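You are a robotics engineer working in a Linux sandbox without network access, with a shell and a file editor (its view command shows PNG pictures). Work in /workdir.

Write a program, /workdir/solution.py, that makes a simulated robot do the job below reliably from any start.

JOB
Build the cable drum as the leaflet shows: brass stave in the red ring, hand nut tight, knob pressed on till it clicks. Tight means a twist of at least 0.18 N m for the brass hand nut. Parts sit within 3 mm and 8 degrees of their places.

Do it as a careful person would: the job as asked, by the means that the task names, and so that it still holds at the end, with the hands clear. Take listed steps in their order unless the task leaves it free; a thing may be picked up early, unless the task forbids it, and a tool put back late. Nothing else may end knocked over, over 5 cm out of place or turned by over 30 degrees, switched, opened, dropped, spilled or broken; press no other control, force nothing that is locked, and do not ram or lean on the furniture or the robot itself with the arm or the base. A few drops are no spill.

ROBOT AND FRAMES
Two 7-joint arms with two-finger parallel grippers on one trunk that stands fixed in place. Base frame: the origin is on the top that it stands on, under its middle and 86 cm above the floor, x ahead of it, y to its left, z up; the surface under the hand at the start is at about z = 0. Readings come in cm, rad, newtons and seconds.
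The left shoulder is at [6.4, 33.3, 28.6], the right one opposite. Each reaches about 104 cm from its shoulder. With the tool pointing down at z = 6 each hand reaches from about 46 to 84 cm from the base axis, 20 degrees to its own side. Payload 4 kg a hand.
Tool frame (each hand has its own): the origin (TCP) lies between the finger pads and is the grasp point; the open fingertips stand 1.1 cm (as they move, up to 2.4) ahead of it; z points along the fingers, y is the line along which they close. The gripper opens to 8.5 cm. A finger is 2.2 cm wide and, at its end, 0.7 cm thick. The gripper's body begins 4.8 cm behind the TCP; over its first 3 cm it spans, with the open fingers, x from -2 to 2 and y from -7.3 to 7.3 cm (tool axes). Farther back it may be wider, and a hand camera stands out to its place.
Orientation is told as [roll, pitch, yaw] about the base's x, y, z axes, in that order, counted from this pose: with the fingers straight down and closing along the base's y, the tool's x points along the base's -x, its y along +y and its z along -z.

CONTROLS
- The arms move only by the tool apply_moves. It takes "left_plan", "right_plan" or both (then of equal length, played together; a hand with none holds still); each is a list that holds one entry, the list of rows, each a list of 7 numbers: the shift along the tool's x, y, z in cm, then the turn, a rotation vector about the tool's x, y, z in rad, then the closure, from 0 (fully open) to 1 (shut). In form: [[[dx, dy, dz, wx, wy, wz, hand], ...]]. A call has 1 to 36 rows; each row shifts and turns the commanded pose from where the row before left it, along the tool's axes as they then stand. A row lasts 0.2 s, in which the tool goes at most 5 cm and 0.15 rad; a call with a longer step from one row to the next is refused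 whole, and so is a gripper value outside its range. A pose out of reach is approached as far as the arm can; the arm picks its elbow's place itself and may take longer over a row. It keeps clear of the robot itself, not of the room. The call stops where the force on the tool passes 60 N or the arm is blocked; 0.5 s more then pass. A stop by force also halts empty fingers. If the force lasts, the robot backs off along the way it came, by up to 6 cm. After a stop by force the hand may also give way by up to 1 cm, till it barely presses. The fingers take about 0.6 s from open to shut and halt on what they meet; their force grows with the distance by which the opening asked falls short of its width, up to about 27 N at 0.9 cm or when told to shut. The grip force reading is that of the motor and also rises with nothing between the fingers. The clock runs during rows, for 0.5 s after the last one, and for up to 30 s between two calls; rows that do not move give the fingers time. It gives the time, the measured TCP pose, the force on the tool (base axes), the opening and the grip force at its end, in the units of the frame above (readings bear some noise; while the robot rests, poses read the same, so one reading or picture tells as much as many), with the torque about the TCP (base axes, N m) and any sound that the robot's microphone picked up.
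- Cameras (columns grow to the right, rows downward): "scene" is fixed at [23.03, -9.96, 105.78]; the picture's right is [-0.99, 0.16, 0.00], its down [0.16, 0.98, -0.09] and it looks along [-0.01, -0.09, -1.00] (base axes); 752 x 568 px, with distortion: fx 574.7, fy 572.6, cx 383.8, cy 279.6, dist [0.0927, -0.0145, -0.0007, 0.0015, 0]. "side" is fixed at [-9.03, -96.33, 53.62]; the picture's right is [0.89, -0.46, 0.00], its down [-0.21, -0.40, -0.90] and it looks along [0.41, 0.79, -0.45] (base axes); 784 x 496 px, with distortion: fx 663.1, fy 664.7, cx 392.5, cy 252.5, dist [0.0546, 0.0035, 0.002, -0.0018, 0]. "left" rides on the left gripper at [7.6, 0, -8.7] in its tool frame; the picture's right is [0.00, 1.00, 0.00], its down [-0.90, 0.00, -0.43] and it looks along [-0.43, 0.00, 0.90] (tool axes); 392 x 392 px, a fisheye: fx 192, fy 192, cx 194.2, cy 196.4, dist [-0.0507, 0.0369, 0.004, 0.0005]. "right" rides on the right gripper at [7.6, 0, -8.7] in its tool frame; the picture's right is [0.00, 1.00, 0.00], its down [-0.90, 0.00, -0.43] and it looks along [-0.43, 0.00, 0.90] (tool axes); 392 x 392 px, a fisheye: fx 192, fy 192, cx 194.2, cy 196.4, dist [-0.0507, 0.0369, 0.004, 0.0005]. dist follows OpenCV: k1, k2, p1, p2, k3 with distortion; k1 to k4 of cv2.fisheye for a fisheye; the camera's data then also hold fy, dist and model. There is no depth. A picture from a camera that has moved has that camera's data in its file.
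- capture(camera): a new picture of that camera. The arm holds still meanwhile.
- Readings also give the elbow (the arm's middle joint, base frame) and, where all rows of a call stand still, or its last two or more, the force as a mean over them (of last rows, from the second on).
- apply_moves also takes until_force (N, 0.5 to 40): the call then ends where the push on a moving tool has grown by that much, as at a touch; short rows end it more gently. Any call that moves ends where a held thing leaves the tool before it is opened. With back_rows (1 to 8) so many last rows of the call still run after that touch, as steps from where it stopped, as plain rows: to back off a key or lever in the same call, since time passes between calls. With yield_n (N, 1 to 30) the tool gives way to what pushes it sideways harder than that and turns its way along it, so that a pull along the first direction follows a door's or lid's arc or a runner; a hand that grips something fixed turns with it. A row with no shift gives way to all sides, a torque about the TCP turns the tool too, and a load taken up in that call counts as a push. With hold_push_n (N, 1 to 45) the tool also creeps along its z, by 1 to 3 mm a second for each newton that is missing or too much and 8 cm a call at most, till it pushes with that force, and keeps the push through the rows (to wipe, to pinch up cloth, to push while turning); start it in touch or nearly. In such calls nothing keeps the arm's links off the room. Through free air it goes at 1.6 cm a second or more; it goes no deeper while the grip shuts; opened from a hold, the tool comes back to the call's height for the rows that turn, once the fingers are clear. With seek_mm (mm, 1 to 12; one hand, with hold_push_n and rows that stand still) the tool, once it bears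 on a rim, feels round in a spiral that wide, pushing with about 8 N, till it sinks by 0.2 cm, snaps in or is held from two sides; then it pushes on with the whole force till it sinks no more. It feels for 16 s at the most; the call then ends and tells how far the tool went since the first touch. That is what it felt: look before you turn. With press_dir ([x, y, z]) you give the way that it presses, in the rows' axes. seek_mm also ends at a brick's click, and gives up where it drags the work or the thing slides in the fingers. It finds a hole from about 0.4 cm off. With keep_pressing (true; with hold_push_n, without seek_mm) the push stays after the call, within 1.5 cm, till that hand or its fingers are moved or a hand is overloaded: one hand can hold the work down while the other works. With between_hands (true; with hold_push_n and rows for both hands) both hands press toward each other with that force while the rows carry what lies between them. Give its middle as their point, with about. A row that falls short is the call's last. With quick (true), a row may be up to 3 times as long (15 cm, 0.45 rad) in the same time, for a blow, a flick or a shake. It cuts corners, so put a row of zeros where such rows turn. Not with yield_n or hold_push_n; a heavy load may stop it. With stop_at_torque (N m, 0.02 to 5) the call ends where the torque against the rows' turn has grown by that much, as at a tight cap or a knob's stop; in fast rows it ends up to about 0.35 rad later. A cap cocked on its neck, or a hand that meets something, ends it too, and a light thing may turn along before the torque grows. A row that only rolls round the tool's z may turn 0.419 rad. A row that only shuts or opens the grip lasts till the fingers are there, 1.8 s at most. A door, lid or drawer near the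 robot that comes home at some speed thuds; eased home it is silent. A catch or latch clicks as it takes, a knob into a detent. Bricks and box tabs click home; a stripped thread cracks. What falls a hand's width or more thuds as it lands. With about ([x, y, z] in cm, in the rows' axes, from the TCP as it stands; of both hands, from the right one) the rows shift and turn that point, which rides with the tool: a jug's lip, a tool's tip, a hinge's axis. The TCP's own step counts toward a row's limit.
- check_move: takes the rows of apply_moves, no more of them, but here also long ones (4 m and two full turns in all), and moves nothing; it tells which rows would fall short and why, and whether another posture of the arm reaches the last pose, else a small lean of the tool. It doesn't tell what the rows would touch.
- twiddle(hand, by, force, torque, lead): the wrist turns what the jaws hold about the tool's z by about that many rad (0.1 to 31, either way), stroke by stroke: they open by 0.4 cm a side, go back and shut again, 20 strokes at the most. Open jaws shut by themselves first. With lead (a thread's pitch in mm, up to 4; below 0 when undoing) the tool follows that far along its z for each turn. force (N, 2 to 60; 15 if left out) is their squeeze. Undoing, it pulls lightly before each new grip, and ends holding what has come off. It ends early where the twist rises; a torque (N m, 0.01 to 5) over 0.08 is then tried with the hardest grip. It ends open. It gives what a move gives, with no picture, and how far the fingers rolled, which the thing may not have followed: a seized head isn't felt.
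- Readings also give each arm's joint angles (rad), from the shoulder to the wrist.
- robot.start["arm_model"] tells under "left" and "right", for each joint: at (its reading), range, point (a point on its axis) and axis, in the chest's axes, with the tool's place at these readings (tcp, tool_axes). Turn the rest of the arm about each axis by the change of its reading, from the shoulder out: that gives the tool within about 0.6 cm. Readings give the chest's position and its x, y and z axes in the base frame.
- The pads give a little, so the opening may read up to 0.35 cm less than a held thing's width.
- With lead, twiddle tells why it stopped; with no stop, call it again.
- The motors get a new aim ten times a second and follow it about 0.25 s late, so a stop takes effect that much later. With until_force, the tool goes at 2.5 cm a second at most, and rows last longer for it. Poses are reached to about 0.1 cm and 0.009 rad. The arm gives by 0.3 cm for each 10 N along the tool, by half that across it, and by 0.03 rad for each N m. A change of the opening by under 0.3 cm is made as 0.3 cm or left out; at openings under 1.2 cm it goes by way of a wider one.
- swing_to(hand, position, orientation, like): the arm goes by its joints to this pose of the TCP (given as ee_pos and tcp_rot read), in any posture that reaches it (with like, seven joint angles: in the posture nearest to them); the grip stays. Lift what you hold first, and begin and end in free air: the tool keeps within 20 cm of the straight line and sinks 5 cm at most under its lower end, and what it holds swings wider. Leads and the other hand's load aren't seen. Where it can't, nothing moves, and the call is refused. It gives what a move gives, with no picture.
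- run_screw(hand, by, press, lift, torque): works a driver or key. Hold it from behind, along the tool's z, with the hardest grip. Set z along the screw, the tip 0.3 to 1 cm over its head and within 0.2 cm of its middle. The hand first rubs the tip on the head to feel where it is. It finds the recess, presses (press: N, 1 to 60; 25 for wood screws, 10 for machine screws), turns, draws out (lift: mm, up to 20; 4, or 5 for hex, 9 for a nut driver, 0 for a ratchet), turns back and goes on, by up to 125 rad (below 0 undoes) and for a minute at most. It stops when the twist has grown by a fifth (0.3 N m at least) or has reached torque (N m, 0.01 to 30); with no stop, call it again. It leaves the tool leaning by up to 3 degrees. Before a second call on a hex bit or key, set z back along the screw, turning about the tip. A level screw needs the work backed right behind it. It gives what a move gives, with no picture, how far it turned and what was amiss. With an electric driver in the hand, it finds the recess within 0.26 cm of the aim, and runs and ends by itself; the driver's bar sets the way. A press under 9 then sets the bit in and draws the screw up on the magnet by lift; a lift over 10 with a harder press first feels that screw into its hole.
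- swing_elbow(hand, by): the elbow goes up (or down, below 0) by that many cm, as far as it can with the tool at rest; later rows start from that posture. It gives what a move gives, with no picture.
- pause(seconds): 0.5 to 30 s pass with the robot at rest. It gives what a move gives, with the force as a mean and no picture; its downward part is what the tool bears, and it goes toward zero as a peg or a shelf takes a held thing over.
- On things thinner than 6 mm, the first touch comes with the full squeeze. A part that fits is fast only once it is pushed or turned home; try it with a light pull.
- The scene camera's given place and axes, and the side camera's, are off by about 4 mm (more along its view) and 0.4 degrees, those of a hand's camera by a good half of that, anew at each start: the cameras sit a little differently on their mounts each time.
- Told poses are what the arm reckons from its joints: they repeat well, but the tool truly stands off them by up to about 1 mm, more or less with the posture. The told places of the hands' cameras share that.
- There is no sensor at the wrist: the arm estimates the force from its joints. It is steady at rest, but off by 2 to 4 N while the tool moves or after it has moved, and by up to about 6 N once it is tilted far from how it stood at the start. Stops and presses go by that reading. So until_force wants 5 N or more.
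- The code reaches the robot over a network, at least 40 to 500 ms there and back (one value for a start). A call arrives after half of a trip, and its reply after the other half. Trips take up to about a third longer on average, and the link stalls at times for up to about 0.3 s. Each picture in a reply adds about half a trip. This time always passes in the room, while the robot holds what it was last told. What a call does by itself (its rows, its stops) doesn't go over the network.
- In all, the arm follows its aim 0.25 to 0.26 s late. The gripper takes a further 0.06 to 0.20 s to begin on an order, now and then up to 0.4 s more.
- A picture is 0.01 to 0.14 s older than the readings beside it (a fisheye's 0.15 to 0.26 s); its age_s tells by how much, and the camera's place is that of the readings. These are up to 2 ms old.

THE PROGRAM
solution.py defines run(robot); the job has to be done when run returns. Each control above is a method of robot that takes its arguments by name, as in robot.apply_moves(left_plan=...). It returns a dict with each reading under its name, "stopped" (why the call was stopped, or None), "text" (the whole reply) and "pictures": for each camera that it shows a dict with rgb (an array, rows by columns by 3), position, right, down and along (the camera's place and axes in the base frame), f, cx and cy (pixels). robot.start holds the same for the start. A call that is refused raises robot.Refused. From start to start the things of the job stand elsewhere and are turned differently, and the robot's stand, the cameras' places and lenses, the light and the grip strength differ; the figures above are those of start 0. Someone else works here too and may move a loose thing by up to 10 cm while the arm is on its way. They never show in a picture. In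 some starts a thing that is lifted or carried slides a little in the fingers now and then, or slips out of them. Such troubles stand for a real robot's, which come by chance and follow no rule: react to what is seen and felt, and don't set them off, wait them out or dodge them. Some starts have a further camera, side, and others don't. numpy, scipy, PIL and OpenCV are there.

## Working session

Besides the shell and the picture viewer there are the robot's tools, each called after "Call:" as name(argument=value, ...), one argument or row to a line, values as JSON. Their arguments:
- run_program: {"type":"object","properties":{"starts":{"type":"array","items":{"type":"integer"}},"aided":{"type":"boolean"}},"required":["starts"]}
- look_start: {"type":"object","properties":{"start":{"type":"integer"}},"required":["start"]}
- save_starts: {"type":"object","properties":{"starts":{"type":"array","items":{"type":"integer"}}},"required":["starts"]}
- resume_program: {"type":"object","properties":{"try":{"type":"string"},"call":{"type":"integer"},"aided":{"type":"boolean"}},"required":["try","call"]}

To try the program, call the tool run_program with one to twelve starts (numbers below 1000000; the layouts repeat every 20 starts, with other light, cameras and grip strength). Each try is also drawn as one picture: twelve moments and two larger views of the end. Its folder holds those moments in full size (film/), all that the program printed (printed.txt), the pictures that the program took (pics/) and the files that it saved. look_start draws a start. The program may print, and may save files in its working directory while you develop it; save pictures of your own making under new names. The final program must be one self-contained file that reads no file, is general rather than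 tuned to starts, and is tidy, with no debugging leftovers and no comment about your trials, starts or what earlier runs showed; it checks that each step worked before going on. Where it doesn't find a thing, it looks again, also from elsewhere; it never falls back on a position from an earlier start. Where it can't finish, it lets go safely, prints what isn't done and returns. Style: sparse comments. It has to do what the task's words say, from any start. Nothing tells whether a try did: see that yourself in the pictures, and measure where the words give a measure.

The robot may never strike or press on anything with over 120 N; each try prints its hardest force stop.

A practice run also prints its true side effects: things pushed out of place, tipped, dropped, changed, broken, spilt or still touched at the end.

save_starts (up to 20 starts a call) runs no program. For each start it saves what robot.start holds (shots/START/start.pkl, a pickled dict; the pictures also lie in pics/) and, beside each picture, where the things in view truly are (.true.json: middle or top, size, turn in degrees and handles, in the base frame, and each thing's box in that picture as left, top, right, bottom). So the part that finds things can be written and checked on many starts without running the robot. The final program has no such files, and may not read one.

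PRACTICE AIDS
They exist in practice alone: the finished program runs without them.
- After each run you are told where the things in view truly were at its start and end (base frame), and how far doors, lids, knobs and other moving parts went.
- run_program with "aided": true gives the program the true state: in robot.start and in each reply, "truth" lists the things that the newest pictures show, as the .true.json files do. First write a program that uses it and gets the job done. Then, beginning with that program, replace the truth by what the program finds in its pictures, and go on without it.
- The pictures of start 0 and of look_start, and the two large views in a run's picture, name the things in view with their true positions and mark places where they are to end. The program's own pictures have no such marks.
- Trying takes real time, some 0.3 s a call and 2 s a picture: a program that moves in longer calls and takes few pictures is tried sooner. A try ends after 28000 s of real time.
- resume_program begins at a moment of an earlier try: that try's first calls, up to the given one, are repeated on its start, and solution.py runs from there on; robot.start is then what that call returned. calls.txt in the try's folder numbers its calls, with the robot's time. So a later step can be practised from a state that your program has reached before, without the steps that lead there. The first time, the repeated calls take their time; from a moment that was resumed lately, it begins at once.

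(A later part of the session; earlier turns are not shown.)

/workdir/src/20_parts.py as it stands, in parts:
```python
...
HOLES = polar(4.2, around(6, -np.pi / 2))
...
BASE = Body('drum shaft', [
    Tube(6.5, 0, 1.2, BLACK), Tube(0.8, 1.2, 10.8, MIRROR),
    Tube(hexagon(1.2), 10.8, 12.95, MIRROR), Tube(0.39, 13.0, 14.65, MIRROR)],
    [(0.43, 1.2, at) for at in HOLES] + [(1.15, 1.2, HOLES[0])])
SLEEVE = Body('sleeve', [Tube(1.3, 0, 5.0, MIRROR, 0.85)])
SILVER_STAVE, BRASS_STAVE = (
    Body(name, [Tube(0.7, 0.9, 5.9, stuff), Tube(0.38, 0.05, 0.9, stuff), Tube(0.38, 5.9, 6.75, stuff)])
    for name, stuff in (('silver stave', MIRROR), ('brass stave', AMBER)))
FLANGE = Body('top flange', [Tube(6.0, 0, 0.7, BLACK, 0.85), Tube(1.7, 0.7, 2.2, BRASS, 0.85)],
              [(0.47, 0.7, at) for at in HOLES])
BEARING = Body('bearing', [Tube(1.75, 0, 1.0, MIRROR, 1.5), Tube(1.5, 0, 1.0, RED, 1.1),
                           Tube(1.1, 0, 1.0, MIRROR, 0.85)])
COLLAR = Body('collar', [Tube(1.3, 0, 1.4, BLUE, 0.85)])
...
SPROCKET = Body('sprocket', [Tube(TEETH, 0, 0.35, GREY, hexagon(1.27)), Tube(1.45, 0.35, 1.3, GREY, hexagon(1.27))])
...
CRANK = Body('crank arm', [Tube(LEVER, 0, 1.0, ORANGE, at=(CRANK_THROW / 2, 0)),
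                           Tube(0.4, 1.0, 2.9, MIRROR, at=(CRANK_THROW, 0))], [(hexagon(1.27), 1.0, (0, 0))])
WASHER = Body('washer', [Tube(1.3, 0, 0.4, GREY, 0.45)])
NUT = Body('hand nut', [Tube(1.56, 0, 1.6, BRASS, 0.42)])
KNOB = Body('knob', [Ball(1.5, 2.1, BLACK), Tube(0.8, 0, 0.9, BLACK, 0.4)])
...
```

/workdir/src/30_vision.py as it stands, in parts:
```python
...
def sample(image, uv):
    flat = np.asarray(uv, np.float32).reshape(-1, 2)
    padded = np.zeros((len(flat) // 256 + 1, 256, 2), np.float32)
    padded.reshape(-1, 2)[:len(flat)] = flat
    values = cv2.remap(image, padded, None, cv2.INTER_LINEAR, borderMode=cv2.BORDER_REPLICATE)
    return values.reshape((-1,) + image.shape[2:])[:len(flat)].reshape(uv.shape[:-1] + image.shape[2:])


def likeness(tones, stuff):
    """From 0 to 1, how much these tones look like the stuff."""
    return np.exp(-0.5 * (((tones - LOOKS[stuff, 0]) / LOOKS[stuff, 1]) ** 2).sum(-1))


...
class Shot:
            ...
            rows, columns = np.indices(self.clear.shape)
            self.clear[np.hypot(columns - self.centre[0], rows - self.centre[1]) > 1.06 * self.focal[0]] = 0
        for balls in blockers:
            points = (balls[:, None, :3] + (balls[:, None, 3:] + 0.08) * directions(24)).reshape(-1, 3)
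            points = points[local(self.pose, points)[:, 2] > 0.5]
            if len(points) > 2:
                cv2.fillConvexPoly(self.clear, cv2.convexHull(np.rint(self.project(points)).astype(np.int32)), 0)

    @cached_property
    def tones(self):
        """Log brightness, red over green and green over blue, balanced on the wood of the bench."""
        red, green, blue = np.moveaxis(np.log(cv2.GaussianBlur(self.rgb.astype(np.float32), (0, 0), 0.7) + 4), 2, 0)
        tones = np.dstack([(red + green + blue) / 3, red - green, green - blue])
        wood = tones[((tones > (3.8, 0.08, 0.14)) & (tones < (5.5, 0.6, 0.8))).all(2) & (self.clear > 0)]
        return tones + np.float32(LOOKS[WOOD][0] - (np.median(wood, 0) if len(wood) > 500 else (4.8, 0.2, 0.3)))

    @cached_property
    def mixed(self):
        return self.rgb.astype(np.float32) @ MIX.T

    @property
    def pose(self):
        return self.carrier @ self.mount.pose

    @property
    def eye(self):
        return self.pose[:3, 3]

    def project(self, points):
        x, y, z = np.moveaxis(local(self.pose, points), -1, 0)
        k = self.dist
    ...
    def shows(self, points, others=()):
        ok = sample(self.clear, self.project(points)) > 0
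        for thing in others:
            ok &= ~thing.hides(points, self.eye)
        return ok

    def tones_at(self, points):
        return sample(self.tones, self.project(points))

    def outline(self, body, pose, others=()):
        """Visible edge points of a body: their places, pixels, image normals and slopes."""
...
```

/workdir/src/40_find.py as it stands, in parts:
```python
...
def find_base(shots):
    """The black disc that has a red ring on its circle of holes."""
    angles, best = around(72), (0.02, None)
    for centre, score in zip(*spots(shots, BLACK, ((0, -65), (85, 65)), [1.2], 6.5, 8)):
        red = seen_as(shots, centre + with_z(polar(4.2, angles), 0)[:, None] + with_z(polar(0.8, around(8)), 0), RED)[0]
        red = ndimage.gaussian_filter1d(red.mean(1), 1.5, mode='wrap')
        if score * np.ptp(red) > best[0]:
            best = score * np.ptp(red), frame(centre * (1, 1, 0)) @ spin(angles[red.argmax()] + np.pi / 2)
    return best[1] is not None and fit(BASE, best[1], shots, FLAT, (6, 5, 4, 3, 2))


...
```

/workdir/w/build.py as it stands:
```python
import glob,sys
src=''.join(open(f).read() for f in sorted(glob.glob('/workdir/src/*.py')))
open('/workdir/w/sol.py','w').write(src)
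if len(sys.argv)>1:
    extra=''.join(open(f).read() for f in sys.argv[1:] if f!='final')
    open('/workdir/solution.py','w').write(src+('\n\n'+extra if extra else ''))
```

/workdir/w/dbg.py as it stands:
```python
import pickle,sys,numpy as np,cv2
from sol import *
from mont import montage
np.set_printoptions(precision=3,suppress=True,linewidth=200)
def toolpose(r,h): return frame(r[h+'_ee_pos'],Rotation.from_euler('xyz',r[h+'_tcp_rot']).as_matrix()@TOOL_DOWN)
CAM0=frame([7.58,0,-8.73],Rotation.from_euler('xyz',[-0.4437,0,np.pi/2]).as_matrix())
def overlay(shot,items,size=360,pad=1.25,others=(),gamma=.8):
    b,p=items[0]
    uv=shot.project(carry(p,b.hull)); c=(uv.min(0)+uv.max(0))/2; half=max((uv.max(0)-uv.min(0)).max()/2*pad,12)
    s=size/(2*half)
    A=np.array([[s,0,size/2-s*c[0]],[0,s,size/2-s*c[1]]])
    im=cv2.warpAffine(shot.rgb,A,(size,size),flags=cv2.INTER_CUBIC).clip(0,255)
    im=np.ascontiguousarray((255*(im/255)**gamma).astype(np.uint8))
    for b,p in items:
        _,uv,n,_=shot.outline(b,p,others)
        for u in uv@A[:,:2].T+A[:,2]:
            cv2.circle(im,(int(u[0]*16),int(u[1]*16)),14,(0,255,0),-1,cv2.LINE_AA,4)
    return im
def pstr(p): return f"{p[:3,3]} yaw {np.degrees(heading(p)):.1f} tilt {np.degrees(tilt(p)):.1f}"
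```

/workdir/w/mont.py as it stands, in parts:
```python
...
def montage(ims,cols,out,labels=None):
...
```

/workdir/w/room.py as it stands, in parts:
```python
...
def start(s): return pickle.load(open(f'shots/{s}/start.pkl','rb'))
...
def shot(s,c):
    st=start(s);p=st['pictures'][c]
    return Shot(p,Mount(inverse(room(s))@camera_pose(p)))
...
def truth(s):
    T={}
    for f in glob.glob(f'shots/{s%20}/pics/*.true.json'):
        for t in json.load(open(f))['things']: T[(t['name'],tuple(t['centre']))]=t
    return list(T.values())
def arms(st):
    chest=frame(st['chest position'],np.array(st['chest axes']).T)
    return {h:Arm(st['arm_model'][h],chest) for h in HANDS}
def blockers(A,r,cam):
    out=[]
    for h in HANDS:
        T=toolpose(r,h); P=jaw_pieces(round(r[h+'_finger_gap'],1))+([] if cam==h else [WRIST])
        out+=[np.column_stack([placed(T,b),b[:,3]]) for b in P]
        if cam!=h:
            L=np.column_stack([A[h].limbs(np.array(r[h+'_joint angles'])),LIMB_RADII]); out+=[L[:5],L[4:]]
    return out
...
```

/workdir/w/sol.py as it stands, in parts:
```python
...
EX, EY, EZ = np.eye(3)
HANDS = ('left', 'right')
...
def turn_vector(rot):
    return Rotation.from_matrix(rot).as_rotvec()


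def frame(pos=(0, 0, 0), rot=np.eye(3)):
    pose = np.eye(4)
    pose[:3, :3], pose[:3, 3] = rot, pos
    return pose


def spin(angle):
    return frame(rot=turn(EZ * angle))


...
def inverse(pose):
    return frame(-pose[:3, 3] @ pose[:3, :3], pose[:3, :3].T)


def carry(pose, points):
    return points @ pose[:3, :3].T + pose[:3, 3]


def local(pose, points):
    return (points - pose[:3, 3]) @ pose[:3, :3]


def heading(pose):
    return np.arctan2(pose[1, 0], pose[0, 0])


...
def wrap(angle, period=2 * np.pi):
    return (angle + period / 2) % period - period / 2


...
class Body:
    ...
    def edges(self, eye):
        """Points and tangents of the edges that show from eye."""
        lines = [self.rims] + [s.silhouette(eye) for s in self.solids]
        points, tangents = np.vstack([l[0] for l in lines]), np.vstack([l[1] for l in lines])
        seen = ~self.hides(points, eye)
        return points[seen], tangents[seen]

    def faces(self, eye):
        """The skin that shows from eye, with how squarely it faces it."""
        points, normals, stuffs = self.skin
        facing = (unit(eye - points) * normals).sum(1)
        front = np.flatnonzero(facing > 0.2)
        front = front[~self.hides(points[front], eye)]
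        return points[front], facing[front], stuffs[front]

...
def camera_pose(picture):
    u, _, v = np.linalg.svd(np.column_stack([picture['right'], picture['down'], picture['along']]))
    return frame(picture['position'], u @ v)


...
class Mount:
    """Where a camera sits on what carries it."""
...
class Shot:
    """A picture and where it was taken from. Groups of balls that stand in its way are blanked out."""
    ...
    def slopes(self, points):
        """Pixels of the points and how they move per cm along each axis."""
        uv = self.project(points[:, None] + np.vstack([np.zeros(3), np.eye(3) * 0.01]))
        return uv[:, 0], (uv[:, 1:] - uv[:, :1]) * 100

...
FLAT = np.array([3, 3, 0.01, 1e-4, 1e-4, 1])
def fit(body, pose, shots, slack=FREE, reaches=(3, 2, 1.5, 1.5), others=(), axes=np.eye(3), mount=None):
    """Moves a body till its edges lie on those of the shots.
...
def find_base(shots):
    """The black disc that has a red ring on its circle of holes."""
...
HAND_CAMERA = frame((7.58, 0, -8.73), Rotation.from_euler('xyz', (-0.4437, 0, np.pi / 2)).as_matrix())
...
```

Call:
run_program(
  starts=[16,17,18,19],
)

```text
start 16: the program ran to its end; ended at 58 s after 31 calls; force stops 0; side effects: none; picture: runs/008_start16/film.png
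truly, at the start (base frame, cm): flanged drum shaft middle [38.0, 25.4, 7.4], turned 67.0 degrees; brass stave middle [50.7, 42.0, 4.5], turned -138.0 degrees; silver stave middle [46.3, 38.1, 4.5], turned -138.0 degrees; silver stave middle [51.0, 50.4, 4.5], turned -138.0 degrees; silver stave middle [46.7, 46.5, 4.5], turned -138.0 degrees; silver stave middle [42.3, 42.6, 4.5], turned -138.0 degrees; silver stave middle [55.0, 45.9, 4.5], turned -138.0 degrees; long sleeve middle [28.7, 17.1, 3.5], turned -17.0 degrees; top flange middle [61.3, 28.1, 1.9], turned 35.0 degrees; red ball bearing middle [15.7, 17.6, 1.3], turned 90.0 degrees; blue collar middle [34.2, 1.5, 1.7], turned 134.0 degrees; drum sprocket middle [25.2, 12.3, 1.7], turned -135.0 degrees; orange crank arm middle [19.3, -3.6, 2.0], turned -129.0 degrees; thick washer middle [19.2, 6.3, 2.0], turned -135.0 degrees; brass hand nut middle [24.7, -6.6, 0.8], turned 75.0 degrees; black crank knob middle [40.2, 14.9, 1.4], turned -60.0 degrees
truly, at the end (base frame, cm): flanged drum shaft middle [38.0, 25.4, 7.4], turned 67.0 degrees; brass stave middle [50.7, 42.0, 4.5], turned -138.0 degrees; silver stave middle [46.3, 38.1, 4.5], turned -138.0 degrees; silver stave middle [51.0, 50.4, 4.5], turned -138.0 degrees; silver stave middle [46.7, 46.5, 4.5], turned -138.0 degrees; silver stave middle [42.3, 42.6, 4.5], turned -138.0 degrees; silver stave middle [55.0, 45.9, 4.5], turned -138.0 degrees; long sleeve middle [28.7, 17.1, 3.5], turned -17.0 degrees; top flange middle [61.3, 28.1, 1.9], turned 35.0 degrees; red ball bearing middle [15.7, 17.6, 1.3], turned 90.0 degrees; blue collar middle [34.2, 1.5, 1.7], turned 134.0 degrees; drum sprocket middle [25.2, 12.3, 1.7], turned -135.0 degrees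; orange crank arm middle [19.3, -3.6, 2.0], turned -129.0 degrees; thick washer middle [19.2, 6.3, 2.0], turned -135.0 degrees; brass hand nut middle [24.7, -6.6, 0.8], turned 75.0 degrees; black crank knob middle [40.2, 14.9, 1.4], turned -60.0 degrees
[37.19 26.03  0.  ] 59.2 0.17 [-0.    0.07 -0.22] [ 0.0083 -0.0015 -0.0002]
calls 31 sim [56.7] real 66 robot 60 clock 16:03:04

start 17: the program ran to its end; ended at 52 s after 31 calls; force stops 0; side effects: none; picture: runs/008_start17/film.png
truly, at the start (base frame, cm): flanged drum shaft middle [32.2, 22.9, 7.4], turned -23.0 degrees; brass stave middle [48.7, 36.2, 4.5], turned -133.0 degrees; silver stave middle [44.8, 32.0, 4.5], turned -133.0 degrees; silver stave middle [48.3, 44.5, 4.5], turned -133.0 degrees; silver stave middle [44.3, 40.3, 4.5], turned -133.0 degrees; silver stave middle [40.4, 36.1, 4.5], turned -133.0 degrees; silver stave middle [52.7, 40.4, 4.5], turned -133.0 degrees; long sleeve middle [35.7, 9.4, 1.3], turned 135.0 degrees; top flange middle [60.0, 23.3, 2.0], turned -129.0 degrees; red ball bearing middle [10.1, -2.1, 0.5], turned 21.0 degrees; blue collar middle [14.9, 13.9, 1.7], turned 54.0 degrees; drum sprocket middle [21.6, 8.8, 1.7], turned -135.0 degrees; orange crank arm middle [29.5, -1.8, 3.3], turned -135.0 degrees; thick washer middle [15.6, 2.8, 2.0], turned -135.0 degrees; brass hand nut middle [18.0, -4.3, 1.8], turned -8.0 degrees; black crank knob middle [27.6, 6.3, 2.8], turned 45.0 degrees
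truly, at the end (base frame, cm): flanged drum shaft middle [32.2, 22.9, 7.4], turned -23.0 degrees; brass stave middle [48.7, 36.2, 4.5], turned -133.0 degrees; silver stave middle [44.8, 32.0, 4.5], turned -133.0 degrees; silver stave middle [48.3, 44.5, 4.5], turned -133.0 degrees; silver stave middle [44.3, 40.3, 4.5], turned -133.0 degrees; silver stave middle [40.4, 36.1, 4.5], turned -133.0 degrees; silver stave middle [52.7, 40.4, 4.5], turned -133.0 degrees; long sleeve middle [35.7, 9.4, 1.3], turned 135.0 degrees; top flange middle [60.0, 23.3, 2.0], turned -129.0 degrees; red ball bearing middle [10.1, -2.1, 0.5], turned 21.0 degrees; blue collar middle [14.9, 13.9, 1.7], turned 54.0 degrees; drum sprocket middle [21.6, 8.8, 1.7], turned -135.0 degrees; orange crank arm middle [29.5, -1.8, 3.3], turned -135.0 degrees; thick washer middle [15.6, 2.8, 2.0], turned -135.0 degrees; brass hand nut middle [18.0, -4.3, 1.8], turned -8.0 degrees; black crank knob middle [27.6, 6.3, 2.8], turned 45.0 degrees
[32.16 22.9  -0.  ] -21.9 0.69 [0.04 0.26 0.16] [-0.0021 -0.002   0.0015]
calls 31 sim [50.8] real 59 robot 55 clock 16:03:06

start 18: the program ran to its end; ended at 55 s after 33 calls; force stops 0; side effects: none; picture: runs/008_start18/film.png
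truly, at the start (base frame, cm): flanged drum shaft middle [34.9, 28.5, 7.4], turned 2.0 degrees; brass stave middle [53.4, 39.3, 4.5], turned -135.0 degrees; silver stave middle [49.3, 35.2, 4.5], turned -135.0 degrees; silver stave middle [53.2, 47.7, 4.5], turned -135.0 degrees; silver stave middle [49.1, 43.5, 4.5], turned -135.0 degrees; silver stave middle [45.0, 39.4, 4.5], turned -135.0 degrees; silver stave middle [57.5, 43.4, 4.5], turned -135.0 degrees; long sleeve middle [26.1, 23.7, 1.3], turned 141.0 degrees; top flange middle [60.1, 32.6, 2.1], turned -135.0 degrees; red ball bearing middle [18.5, 14.8, 1.5], turned -135.0 degrees; blue collar middle [12.3, 8.8, 1.7], turned -180.0 degrees; drum sprocket middle [25.2, 12.3, 1.7], turned -135.0 degrees; orange crank arm middle [27.4, 3.2, 2.5], turned 178.0 degrees; thick washer middle [19.2, 6.3, 2.0], turned -135.0 degrees; brass hand nut middle [15.7, -0.6, 0.8], turned -63.0 degrees; black crank knob middle [22.5, 22.3, 2.8], turned -61.0 degrees
truly, at the end (base frame, cm): flanged drum shaft middle [34.9, 28.5, 7.4], turned 2.0 degrees; brass stave middle [53.4, 39.3, 4.5], turned -135.0 degrees; silver stave middle [49.3, 35.2, 4.5], turned -135.0 degrees; silver stave middle [53.2, 47.7, 4.5], turned -135.0 degrees; silver stave middle [49.1, 43.5, 4.5], turned -135.0 degrees; silver stave middle [45.0, 39.4, 4.5], turned -135.0 degrees; silver stave middle [57.5, 43.4, 4.5], turned -135.0 degrees; long sleeve middle [26.1, 23.7, 1.3], turned 141.0 degrees; top flange middle [60.1, 32.6, 2.1], turned -135.0 degrees; red ball bearing middle [18.5, 14.8, 1.5], turned -135.0 degrees; blue collar middle [12.3, 8.8, 1.7], turned -180.0 degrees; drum sprocket middle [25.2, 12.3, 1.7], turned -135.0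 degrees; orange crank arm middle [27.4, 3.2, 2.5], turned 178.0 degrees; thick washer middle [19.2, 6.3, 2.0], turned -135.0 degrees; brass hand nut middle [15.7, -0.6, 0.8], turned -63.0 degrees; black crank knob middle [22.5, 22.3, 2.8], turned -61.0 degrees
[34.91 28.48  0.  ] 1.2 0.7 [-0.25 -0.19 -0.03] [-0.0014  0.0003 -0.0015]
calls 33 sim [54.7] real 65 robot 60 clock 16:03:07

start 19: the program ran to its end; ended at 64 s after 32 calls; force stops 0; side effects: none; picture: runs/008_start19/film.png
truly, at the start (base frame, cm): flanged drum shaft middle [37.6, 25.3, 7.4], turned 23.0 degrees; brass stave middle [49.0, 42.4, 4.5], turned -138.0 degrees; silver stave middle [44.7, 38.5, 4.5], turned -138.0 degrees; silver stave middle [49.3, 50.7, 4.5], turned -138.0 degrees; silver stave middle [45.0, 46.9, 4.5], turned -138.0 degrees; silver stave middle [40.7, 43.0, 4.5], turned -138.0 degrees; silver stave middle [53.3, 46.3, 4.5], turned -138.0 degrees; long sleeve middle [27.6, 23.7, 1.3], turned 135.0 degrees; top flange middle [55.3, 35.3, 2.1], turned -138.0 degrees; red ball bearing middle [12.3, 1.5, 0.5], turned -52.0 degrees; blue collar middle [9.2, 11.2, 1.3], turned -170.0 degrees; drum sprocket middle [30.3, 14.3, 1.7], turned -139.0 degrees; orange crank arm middle [22.1, 9.2, 2.5], turned -169.0 degrees; thick washer middle [19.2, 6.3, 2.0], turned -135.0 degrees; brass hand nut middle [18.4, -2.1, 0.8], turned 23.0 degrees; black crank knob middle [40.0, 16.4, 1.5], turned 5.0 degrees
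truly, at the end (base frame, cm): flanged drum shaft middle [37.6, 25.3, 7.4], turned 23.0 degrees; brass stave middle [49.0, 42.4, 4.5], turned -138.0 degrees; silver stave middle [44.7, 38.5, 4.5], turned -138.0 degrees; silver stave middle [49.3, 50.7, 4.5], turned -138.0 degrees; silver stave middle [45.0, 46.9, 4.5], turned -138.0 degrees; silver stave middle [40.7, 43.0, 4.5], turned -138.0 degrees; silver stave middle [53.3, 46.3, 4.5], turned -138.0 degrees; long sleeve middle [27.6, 23.7, 1.3], turned 135.0 degrees; top flange middle [55.3, 35.3, 2.1], turned -138.0 degrees; red ball bearing middle [12.3, 1.5, 0.5], turned -52.0 degrees; blue collar middle [9.2, 11.2, 1.3], turned -170.0 degrees; drum sprocket middle [30.3, 14.3, 1.7], turned -139.0 degrees; orange crank arm middle [22.1, 9.2, 2.5], turned -169.0 degrees; thick washer middle [19.2, 6.3, 2.0], turned -135.0 degrees; brass hand nut middle [18.4, -2.1, 0.8], turned 23.0 degrees; black crank knob middle [40.0, 16.4, 1.5], turned 5.0 degrees
[37.61 25.32  0.  ] 23.1 0.69 [0.41 0.13 0.27] [-0.0002  0.0008  0.0015]
calls 32 sim [62.8] real 73 robot 68 clock 16:03:05
```

```bash
cd /workdir; cat > w/load.py <<'E'
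from room import *
def rundir(s): return sorted(glob.glob(f'runs/00[678]_start{s}'))[0]
def load(d):
    """shots of a recorded run, with the index of the call"""
    st,log=pickle.load(open(d+'/rec.pkl','rb')); A=arms(st); r=st; M={h:Mount(HAND_CAMERA.copy()) for h in HANDS}; out=[]
    for i,(n,kw,o) in enumerate(log):
        if isinstance(o,str): continue
        if n=='capture':
            c=kw['camera']; p=o['pictures'][c]
            sh=Shot(p,M[c],toolpose(r,c),blockers(A,r,c)) if c in HANDS else Shot(p,Mount(camera_pose(p)),blockers=blockers(A,r,c))
            sh.cam,sh.call,sh.r,sh.pic=c,i,r,p; out.append(sh)
        elif 'time' in o: r=o
    return st,log,out
def survey(s):
    st,log,S=load(rundir(s)); return [x for x in S if x.cam in HANDS]
def crop(shot,p,size_cm,size=200,gamma=.8):
    uv,sl=shot.slopes(np.array([p],float)); half=size_cm/2*np.linalg.svd(sl[0])[1].mean(); c=uv[0]; s=size/(2*half)
    A=np.array([[s,0,size/2-s*c[0]],[0,s,size/2-s*c[1]]])
    im=cv2.warpAffine(shot.rgb,A,(size,size),flags=cv2.INTER_CUBIC)
    return (255*(im/255)**gamma).astype(np.uint8)
E
cat > w/t3.py <<'E'
from load import *
ims=[]
for s in (5,9,16,13,14,1):
    S=survey(s); b=find_base(S); print(s,pstr(b.pose),b.support)
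    b=fit(BASE,b.pose,S,FLAT,(4,3,2,1.5,1.5,1.2,1.2),mount=S[0].mount); d=inverse(HAND_CAMERA)@S[0].mount.pose
    print('  ',pstr(b.pose),round(b.support,2),d[:3,3],turn_vector(d[:3,:3]),[t for t in truth(s) if t['name'].startswith('flanged')][0]['yaw'], 'told',(inverse(S[0].carrier@HAND_CAMERA)@camera_pose(S[0].pic))[:3,3])
    ims+=[overlay(S[i],[(BASE,b.pose)],size=330,pad=1.05) for i in (0,2,5)]
montage(ims,6,'w/m.png')
E
python3 w/t3.py
```

```text
5 [40.487 22.211  0.001] yaw 40.4 tilt 0.0 0.23674997418769603
   [41.228 22.413  0.001] yaw 32.7 tilt 0.0 0.76 [ 0.115  0.023 -0.004] [-0.007 -0.001  0.002] 33.0 told [0.148 0.005 0.044]
9 [33.661 27.981 -0.002] yaw 85.4 tilt 0.0 0.2734492708149653
   [33.976 27.923 -0.002] yaw 81.3 tilt 0.0 0.7 [0.105 0.256 0.114] [-0.004  0.003 -0.   ] 82.0 told [0.113 0.06  0.028]
16 [37.78  25.225  0.005] yaw 67.1 tilt 0.0 0.3257628140911434
   [38.054 25.411  0.005] yaw 65.9 tilt 0.0 0.62 [ 0.292 -0.151  0.037] [-0.003  0.001 -0.003] 67.0 told [-0.011  0.159  0.111]
13 [36.754 25.438 -0.001] yaw 165.7 tilt 0.0 0.20607393310449174
   [36.75  25.477 -0.001] yaw 165.9 tilt 0.0 0.22 [ 0.082 -0.12  -0.086] [-0.006 -0.003 -0.001] 146.0 told [0.021 0.079 0.051]
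14 [37.013 25.303  0.001] yaw -58.9 tilt 0.0 0.1960803527858105
   [36.915 25.291  0.002] yaw -56.1 tilt 0.0 0.32 [ 0.261 -0.188  0.263] [-0.012 -0.012  0.005] -55.0 told [-0.046 -0.102 -0.034]
1 [32.321 25.505  0.002] yaw -145.7 tilt 0.0 0.18872895738163326
   [32.332 25.536  0.002] yaw -145.7 tilt 0.0 0.21 [-0.14  -0.065  0.154] [0.    0.002 0.001] -145.0 told [ 0.002 -0.102  0.004]
```

View /workdir/w/m.png

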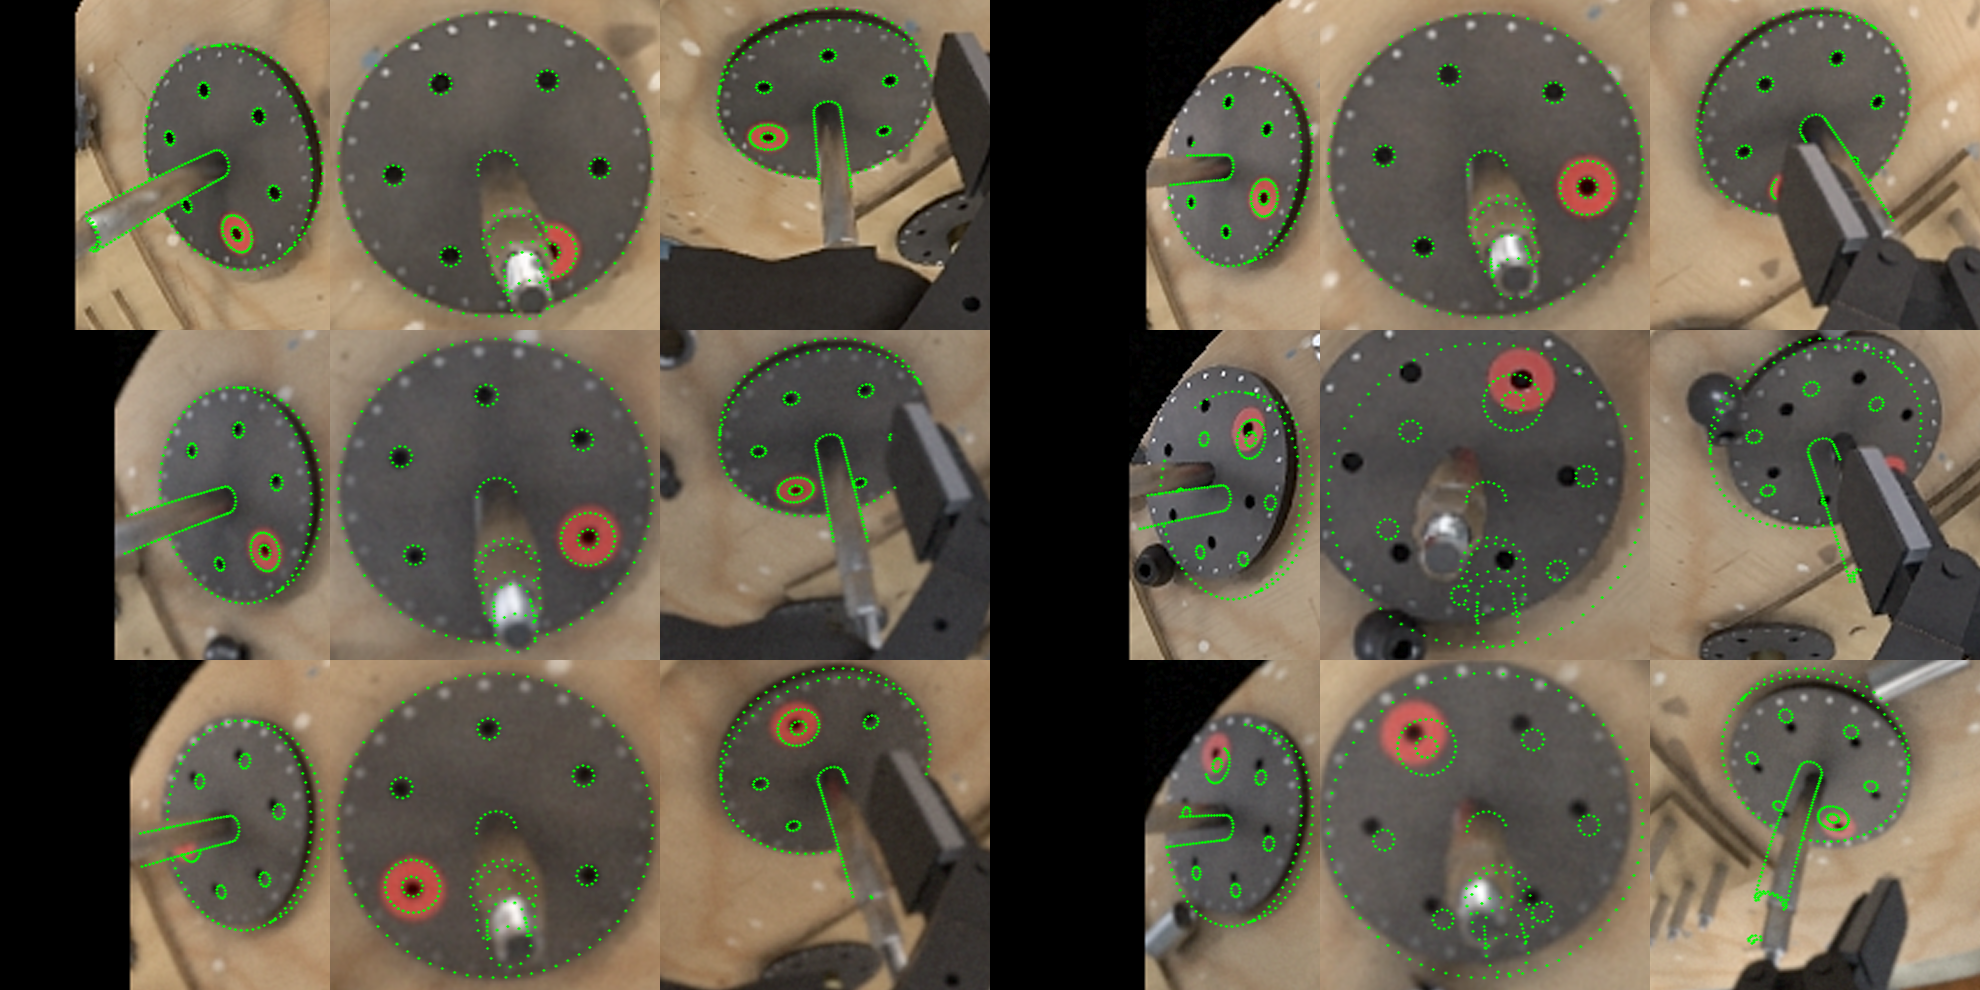

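```bash
cd /workdir; python3 - <<'E'
s=open('src/30_vision.py').read()
s=s.replace('''    @property
    def pose(self):
        return self.carrier''','''    @cached_property
    def grain(self):
        """The doubled direction of the edge at each pixel, as a vector that is shorter for faint edges."""
        smooth = cv2.GaussianBlur(self.mixed, (0, 0), 0.7)
        dx, dy = (cv2.Sobel(smooth, cv2.CV_32F, *order, scale=0.125) for order in ((1, 0), (0, 1)))
        xx, xy, yy = (dx * dx).sum(2), (dx * dy).sum(2), (dy * dy).sum(2)
        return np.dstack([xx - yy, 2 * xy]) * (self.clear / (xx + yy + 40))[..., None].astype(np.float32)

    @property
    def pose(self):
        return self.carrier''')
s=s.rstrip()+'''


def slide(body, pose, shots, shifts, others=()):
    """The best of the shifts (n, 3) for a body to lie along the edges of the shots, and how well it then does."""
    total, count = np.zeros(len(shifts)), 30
    for shot in shots:
        _, uv, normals, slopes = (values[::1 + len(body.rims[0]) // 250] for values in shot.outline(body, pose, others))
        doubled = np.column_stack([normals[:, 0] ** 2 - normals[:, 1] ** 2, 2 * normals[:, 0] * normals[:, 1]])
        total += np.einsum('nsk,nk->s', sample(shot.grain, uv[:, None] + shifts @ slopes), doubled)
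        count += len(uv)
    return frame(shifts[total.argmax()]) @ pose, total.max() / count


def window(across, pitch, heights=(0,)):
    line = np.arange(-round(across / pitch), round(across / pitch) + 1) * pitch
    return np.array(list(itertools.product(line, line, heights)))


def colouring(thing, shots, others=()):
    """From 0 to 1, how well the colours in the shots suit the thing."""
    total, count = 0.0, 1e-6
    for shot in shots:
        points, facing, stuffs = thing.body.faces(local(thing.pose, shot.eye))
        points = carry(thing.pose, points)
        facing = facing * shot.shows(points, others)
        total, count = total + facing @ likeness(shot.tones_at(points), stuffs), count + facing.sum()
    return total / count


'''
open('src/30_vision.py','w').write(s)
s=open('src/20_parts.py').read()
s=s.replace("[(0.43, 1.2, at) for at in HOLES] + [(1.15, 1.2, HOLES[0])]","[(0.43, 1.2, at) for at in HOLES] + [(1.27, 1.2, HOLES[0])]")
open('src/20_parts.py','w').write(s)
s=open('src/40_find.py').read()
s=s.replace("    return best[1] is not None and fit(BASE, best[1], shots, FLAT, (6, 5, 4, 3, 2))\n",'''    if best[1] is None:
        return None
    pose = max((slide(BASE, best[1] @ spin(a), shots, window(2.2, 0.2)) for a in np.linspace(-0.4, 0.4, 11)),
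               key=lambda guess: guess[1])[0]
    return fit(BASE, pose, shots, FLAT, (4, 3, 2, 2))
''')
open('src/40_find.py','w').write(s)
E
cat > w/t3.py <<'E'
from load import *
import time
cal={}
for s in range(20):
    S=survey(s); t=time.time(); b=find_base(S); s0=b.support
    b=fit(BASE,b.pose,S,FLAT,(4,4,3,3,2,1.5,1.5,1.2),mount=S[0].mount); d=inverse(HAND_CAMERA)@S[0].mount.pose; tr=[t for t in truth(s) if t['name'].startswith('flanged')][0]
    cal[s]=(S[0].mount.pose,b.pose)
    print(s,(b.pose[:2,3]-tr['centre'][:2]).round(2),round(wrap(np.degrees(heading(b.pose))-tr['yaw'],360),1),round(s0,2),round(b.support,2),d[:3,3].round(2),turn_vector(d[:3,:3]),round(time.time()-t,1))
pickle.dump(cal,open('w/cal.pkl','wb'))
E
python3 w/build.py; python3 w/t3.py
```

```text
0 [0.04 0.03] -0.4 0.3 0.79 [-0.13  0.    0.38] [-0.003  0.001  0.   ] 0.5
1 [0.03 0.05] -0.0 0.48 0.63 [-0.15 -0.11  0.18] [-0.     0.001 -0.001] 0.6
2 [-0.09 -0.05] -0.7 0.41 0.74 [ 0.03 -0.14  0.19] [ 0.001 -0.002  0.007] 0.5
3 [ 0.03 -0.01] 0.3 0.4 0.81 [ 0.06  0.08 -0.17] [-0.005  0.002 -0.004] 0.5
4 [-0.01 -0.04] -0.1 0.48 0.8 [-0.03 -0.17  0.18] [-0.001  0.003 -0.002] 0.6
5 [0.03 0.01] -0.5 0.46 0.8 [0.1  0.04 0.02] [-0.006 -0.001  0.002] 0.6
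6 [-0.05  0.03] 0.1 0.41 0.76 [-0.09  0.03 -0.33] [-0.004 -0.001 -0.001] 0.6
7 [-0.02  0.04] 0.4 0.3 0.78 [-0.12 -0.18 -0.38] [-0.004  0.004  0.003] 0.5
8 [ 0.04 -0.01] -0.4 0.41 0.79 [-0.26  0.27 -0.02] [ 0.003 -0.    -0.003] 0.6
9 [-0.03 -0.07] -0.4 0.36 0.76 [0.11 0.25 0.1 ] [-0.004  0.002 -0.   ] 0.6
10 [-0.01 -0.04] 0.0 0.28 0.75 [ 0.13 -0.1  -0.54] [-0.001  0.004 -0.002] 0.6
11 [0.03 0.02] -0.2 0.49 0.82 [ 0.15  0.05 -0.08] [-0.003 -0.003  0.008] 0.5
12 [ 0.05 -0.01] -0.3 0.48 0.71 [0.11 0.03 0.05] [0.001 0.003 0.001] 0.6
13 [0.01 0.05] -0.3 0.3 0.79 [ 0.35 -0.08  0.74] [0.001 0.002 0.004] 0.6
14 [ 0.06 -0.05] 0.2 0.26 0.63 [-0.16  0.16  0.78] [-0.005 -0.    -0.001] 0.6
15 [-0.12  0.02] -0.3 0.28 0.68 [-0.07  0.   -0.52] [-0.003 -0.002  0.003] 0.6
16 [0.06 0.02] 0.2 0.37 0.67 [ 0.3  -0.15  0.04] [-0.003  0.001 -0.003] 0.6
17 [-0.04  0.  ] -0.1 0.5 0.74 [0.04 0.26 0.16] [-0.002 -0.002  0.001] 0.6
18 [ 0.01 -0.02] -0.1 0.49 0.76 [-0.25 -0.19 -0.04] [-0.002  0.    -0.001] 0.6
19 [0.01 0.02] -0.3 0.36 0.75 [0.41 0.14 0.27] [-0.     0.001  0.002] 0.6
```

```bash
cd /workdir; cat > w/t4.py <<'E'
from load import *
log,mv=pickle.load(open('runs/004_start0/log.pkl','rb'))
M={h:Mount(HAND_CAMERA.copy()) for h in HANDS}; A=arms(start(0))
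S={i:Shot(l['pic'],M[l['cam']],toolpose(l['r'],l['cam']),blockers(A,l['r'],l['cam'])) for i,l in enumerate(log) if l['cam'] in HANDS}
b=fit(BASE,frame([32.2,-15.1,0])@spin(np.radians(31)),[S[i] for i in (0,1,3,4,5,6)],FLAT,(5,4,3,2,1.5,1.5,1.2),mount=M['left'])
M['right'].pose=pickle.load(open('w/cal.pkl','rb'))[0][0]
V=survey(0)
for v in V: v.mount=M['right']
R=[S[i] for i in range(21,28)]+V
ims=[];F={}
def T(b,pos,yaw,idx,sh=R):
    f=fit(b,frame(pos)@spin(np.radians(yaw)),sh,np.array([3,3,.01,1e-4,1e-4,1]),(3,3,2,1.5,1.5)); F[b.name]=f
    print(b.name,pstr(f.pose),round(f.support,2),f.count)
    for i in idx: ims.append(overlay(S[i],[(b,f.pose)],size=320,pad=1.15))
L=[S[i] for i in range(0,11)]
if __name__=='__main__':
    T(FLANGE,[38.1,4.5,1],-90,[8,10],L);T(BRASS_STAVE,[28.6,4.5,1.1],0,[10,7],L);T(SILVER_STAVE,[28.6,10.3,1.1],0,[10,7],L)
    T(BEARING,[26.1,-47.4,0],0,[22,23]);T(COLLAR,[22.5,-36.1,1],0,[23,22]);T(SPROCKET,[29.1,-33.5,1],-90,[23,24,22]);T(WASHER,[29.1,-42,1.8],0,[23,22,21])
    T(NUT,[35.6,-40.5,1],0,[24,23,25]);T(KNOB,[40.2,-29.1,1],0,[26,24,23]);T(CRANK,[37.1-2.85*.682,-49.9-2.85*.731,0],47,[21,24,25,22]);T(SLEEVE,[22.6,-30.7,1],0,[23,22])
    ims+=[crop(S[i],carry(b.pose,EZ*12.7),5.5,320) for i in (5,6)]
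    montage(ims,6,'w/m.png')
E
python3 w/t4.py
```

```text
top flange [38.104  4.536  0.993] yaw -90.0 tilt 0.0 0.71 2602
brass stave [28.596  4.527  1.1  ] yaw 0.0 tilt 0.0 0.57 606
silver stave [28.618 10.345  1.101] yaw 0.1 tilt 0.0 0.49 580
bearing [ 26.119 -47.445  -0.006] yaw -0.1 tilt 0.0 0.56 2154
collar [ 22.485 -36.07    1.   ] yaw 0.1 tilt 0.0 0.73 656
sprocket [ 29.092 -33.483   1.011] yaw -90.2 tilt 0.0 0.57 2366
washer [ 29.077 -42.005   1.796] yaw 0.0 tilt 0.0 0.59 727
hand nut [ 35.606 -40.509   0.999] yaw -0.1 tilt 0.0 0.49 811
knob [ 40.162 -29.091   1.   ] yaw -0.1 tilt 0.0 0.59 590
crank arm [ 35.125 -52.001  -0.002] yaw 47.3 tilt 0.0 0.6 1660
sleeve [ 22.621 -30.697   1.002] yaw -0.2 tilt 0.0 0.72 675
```

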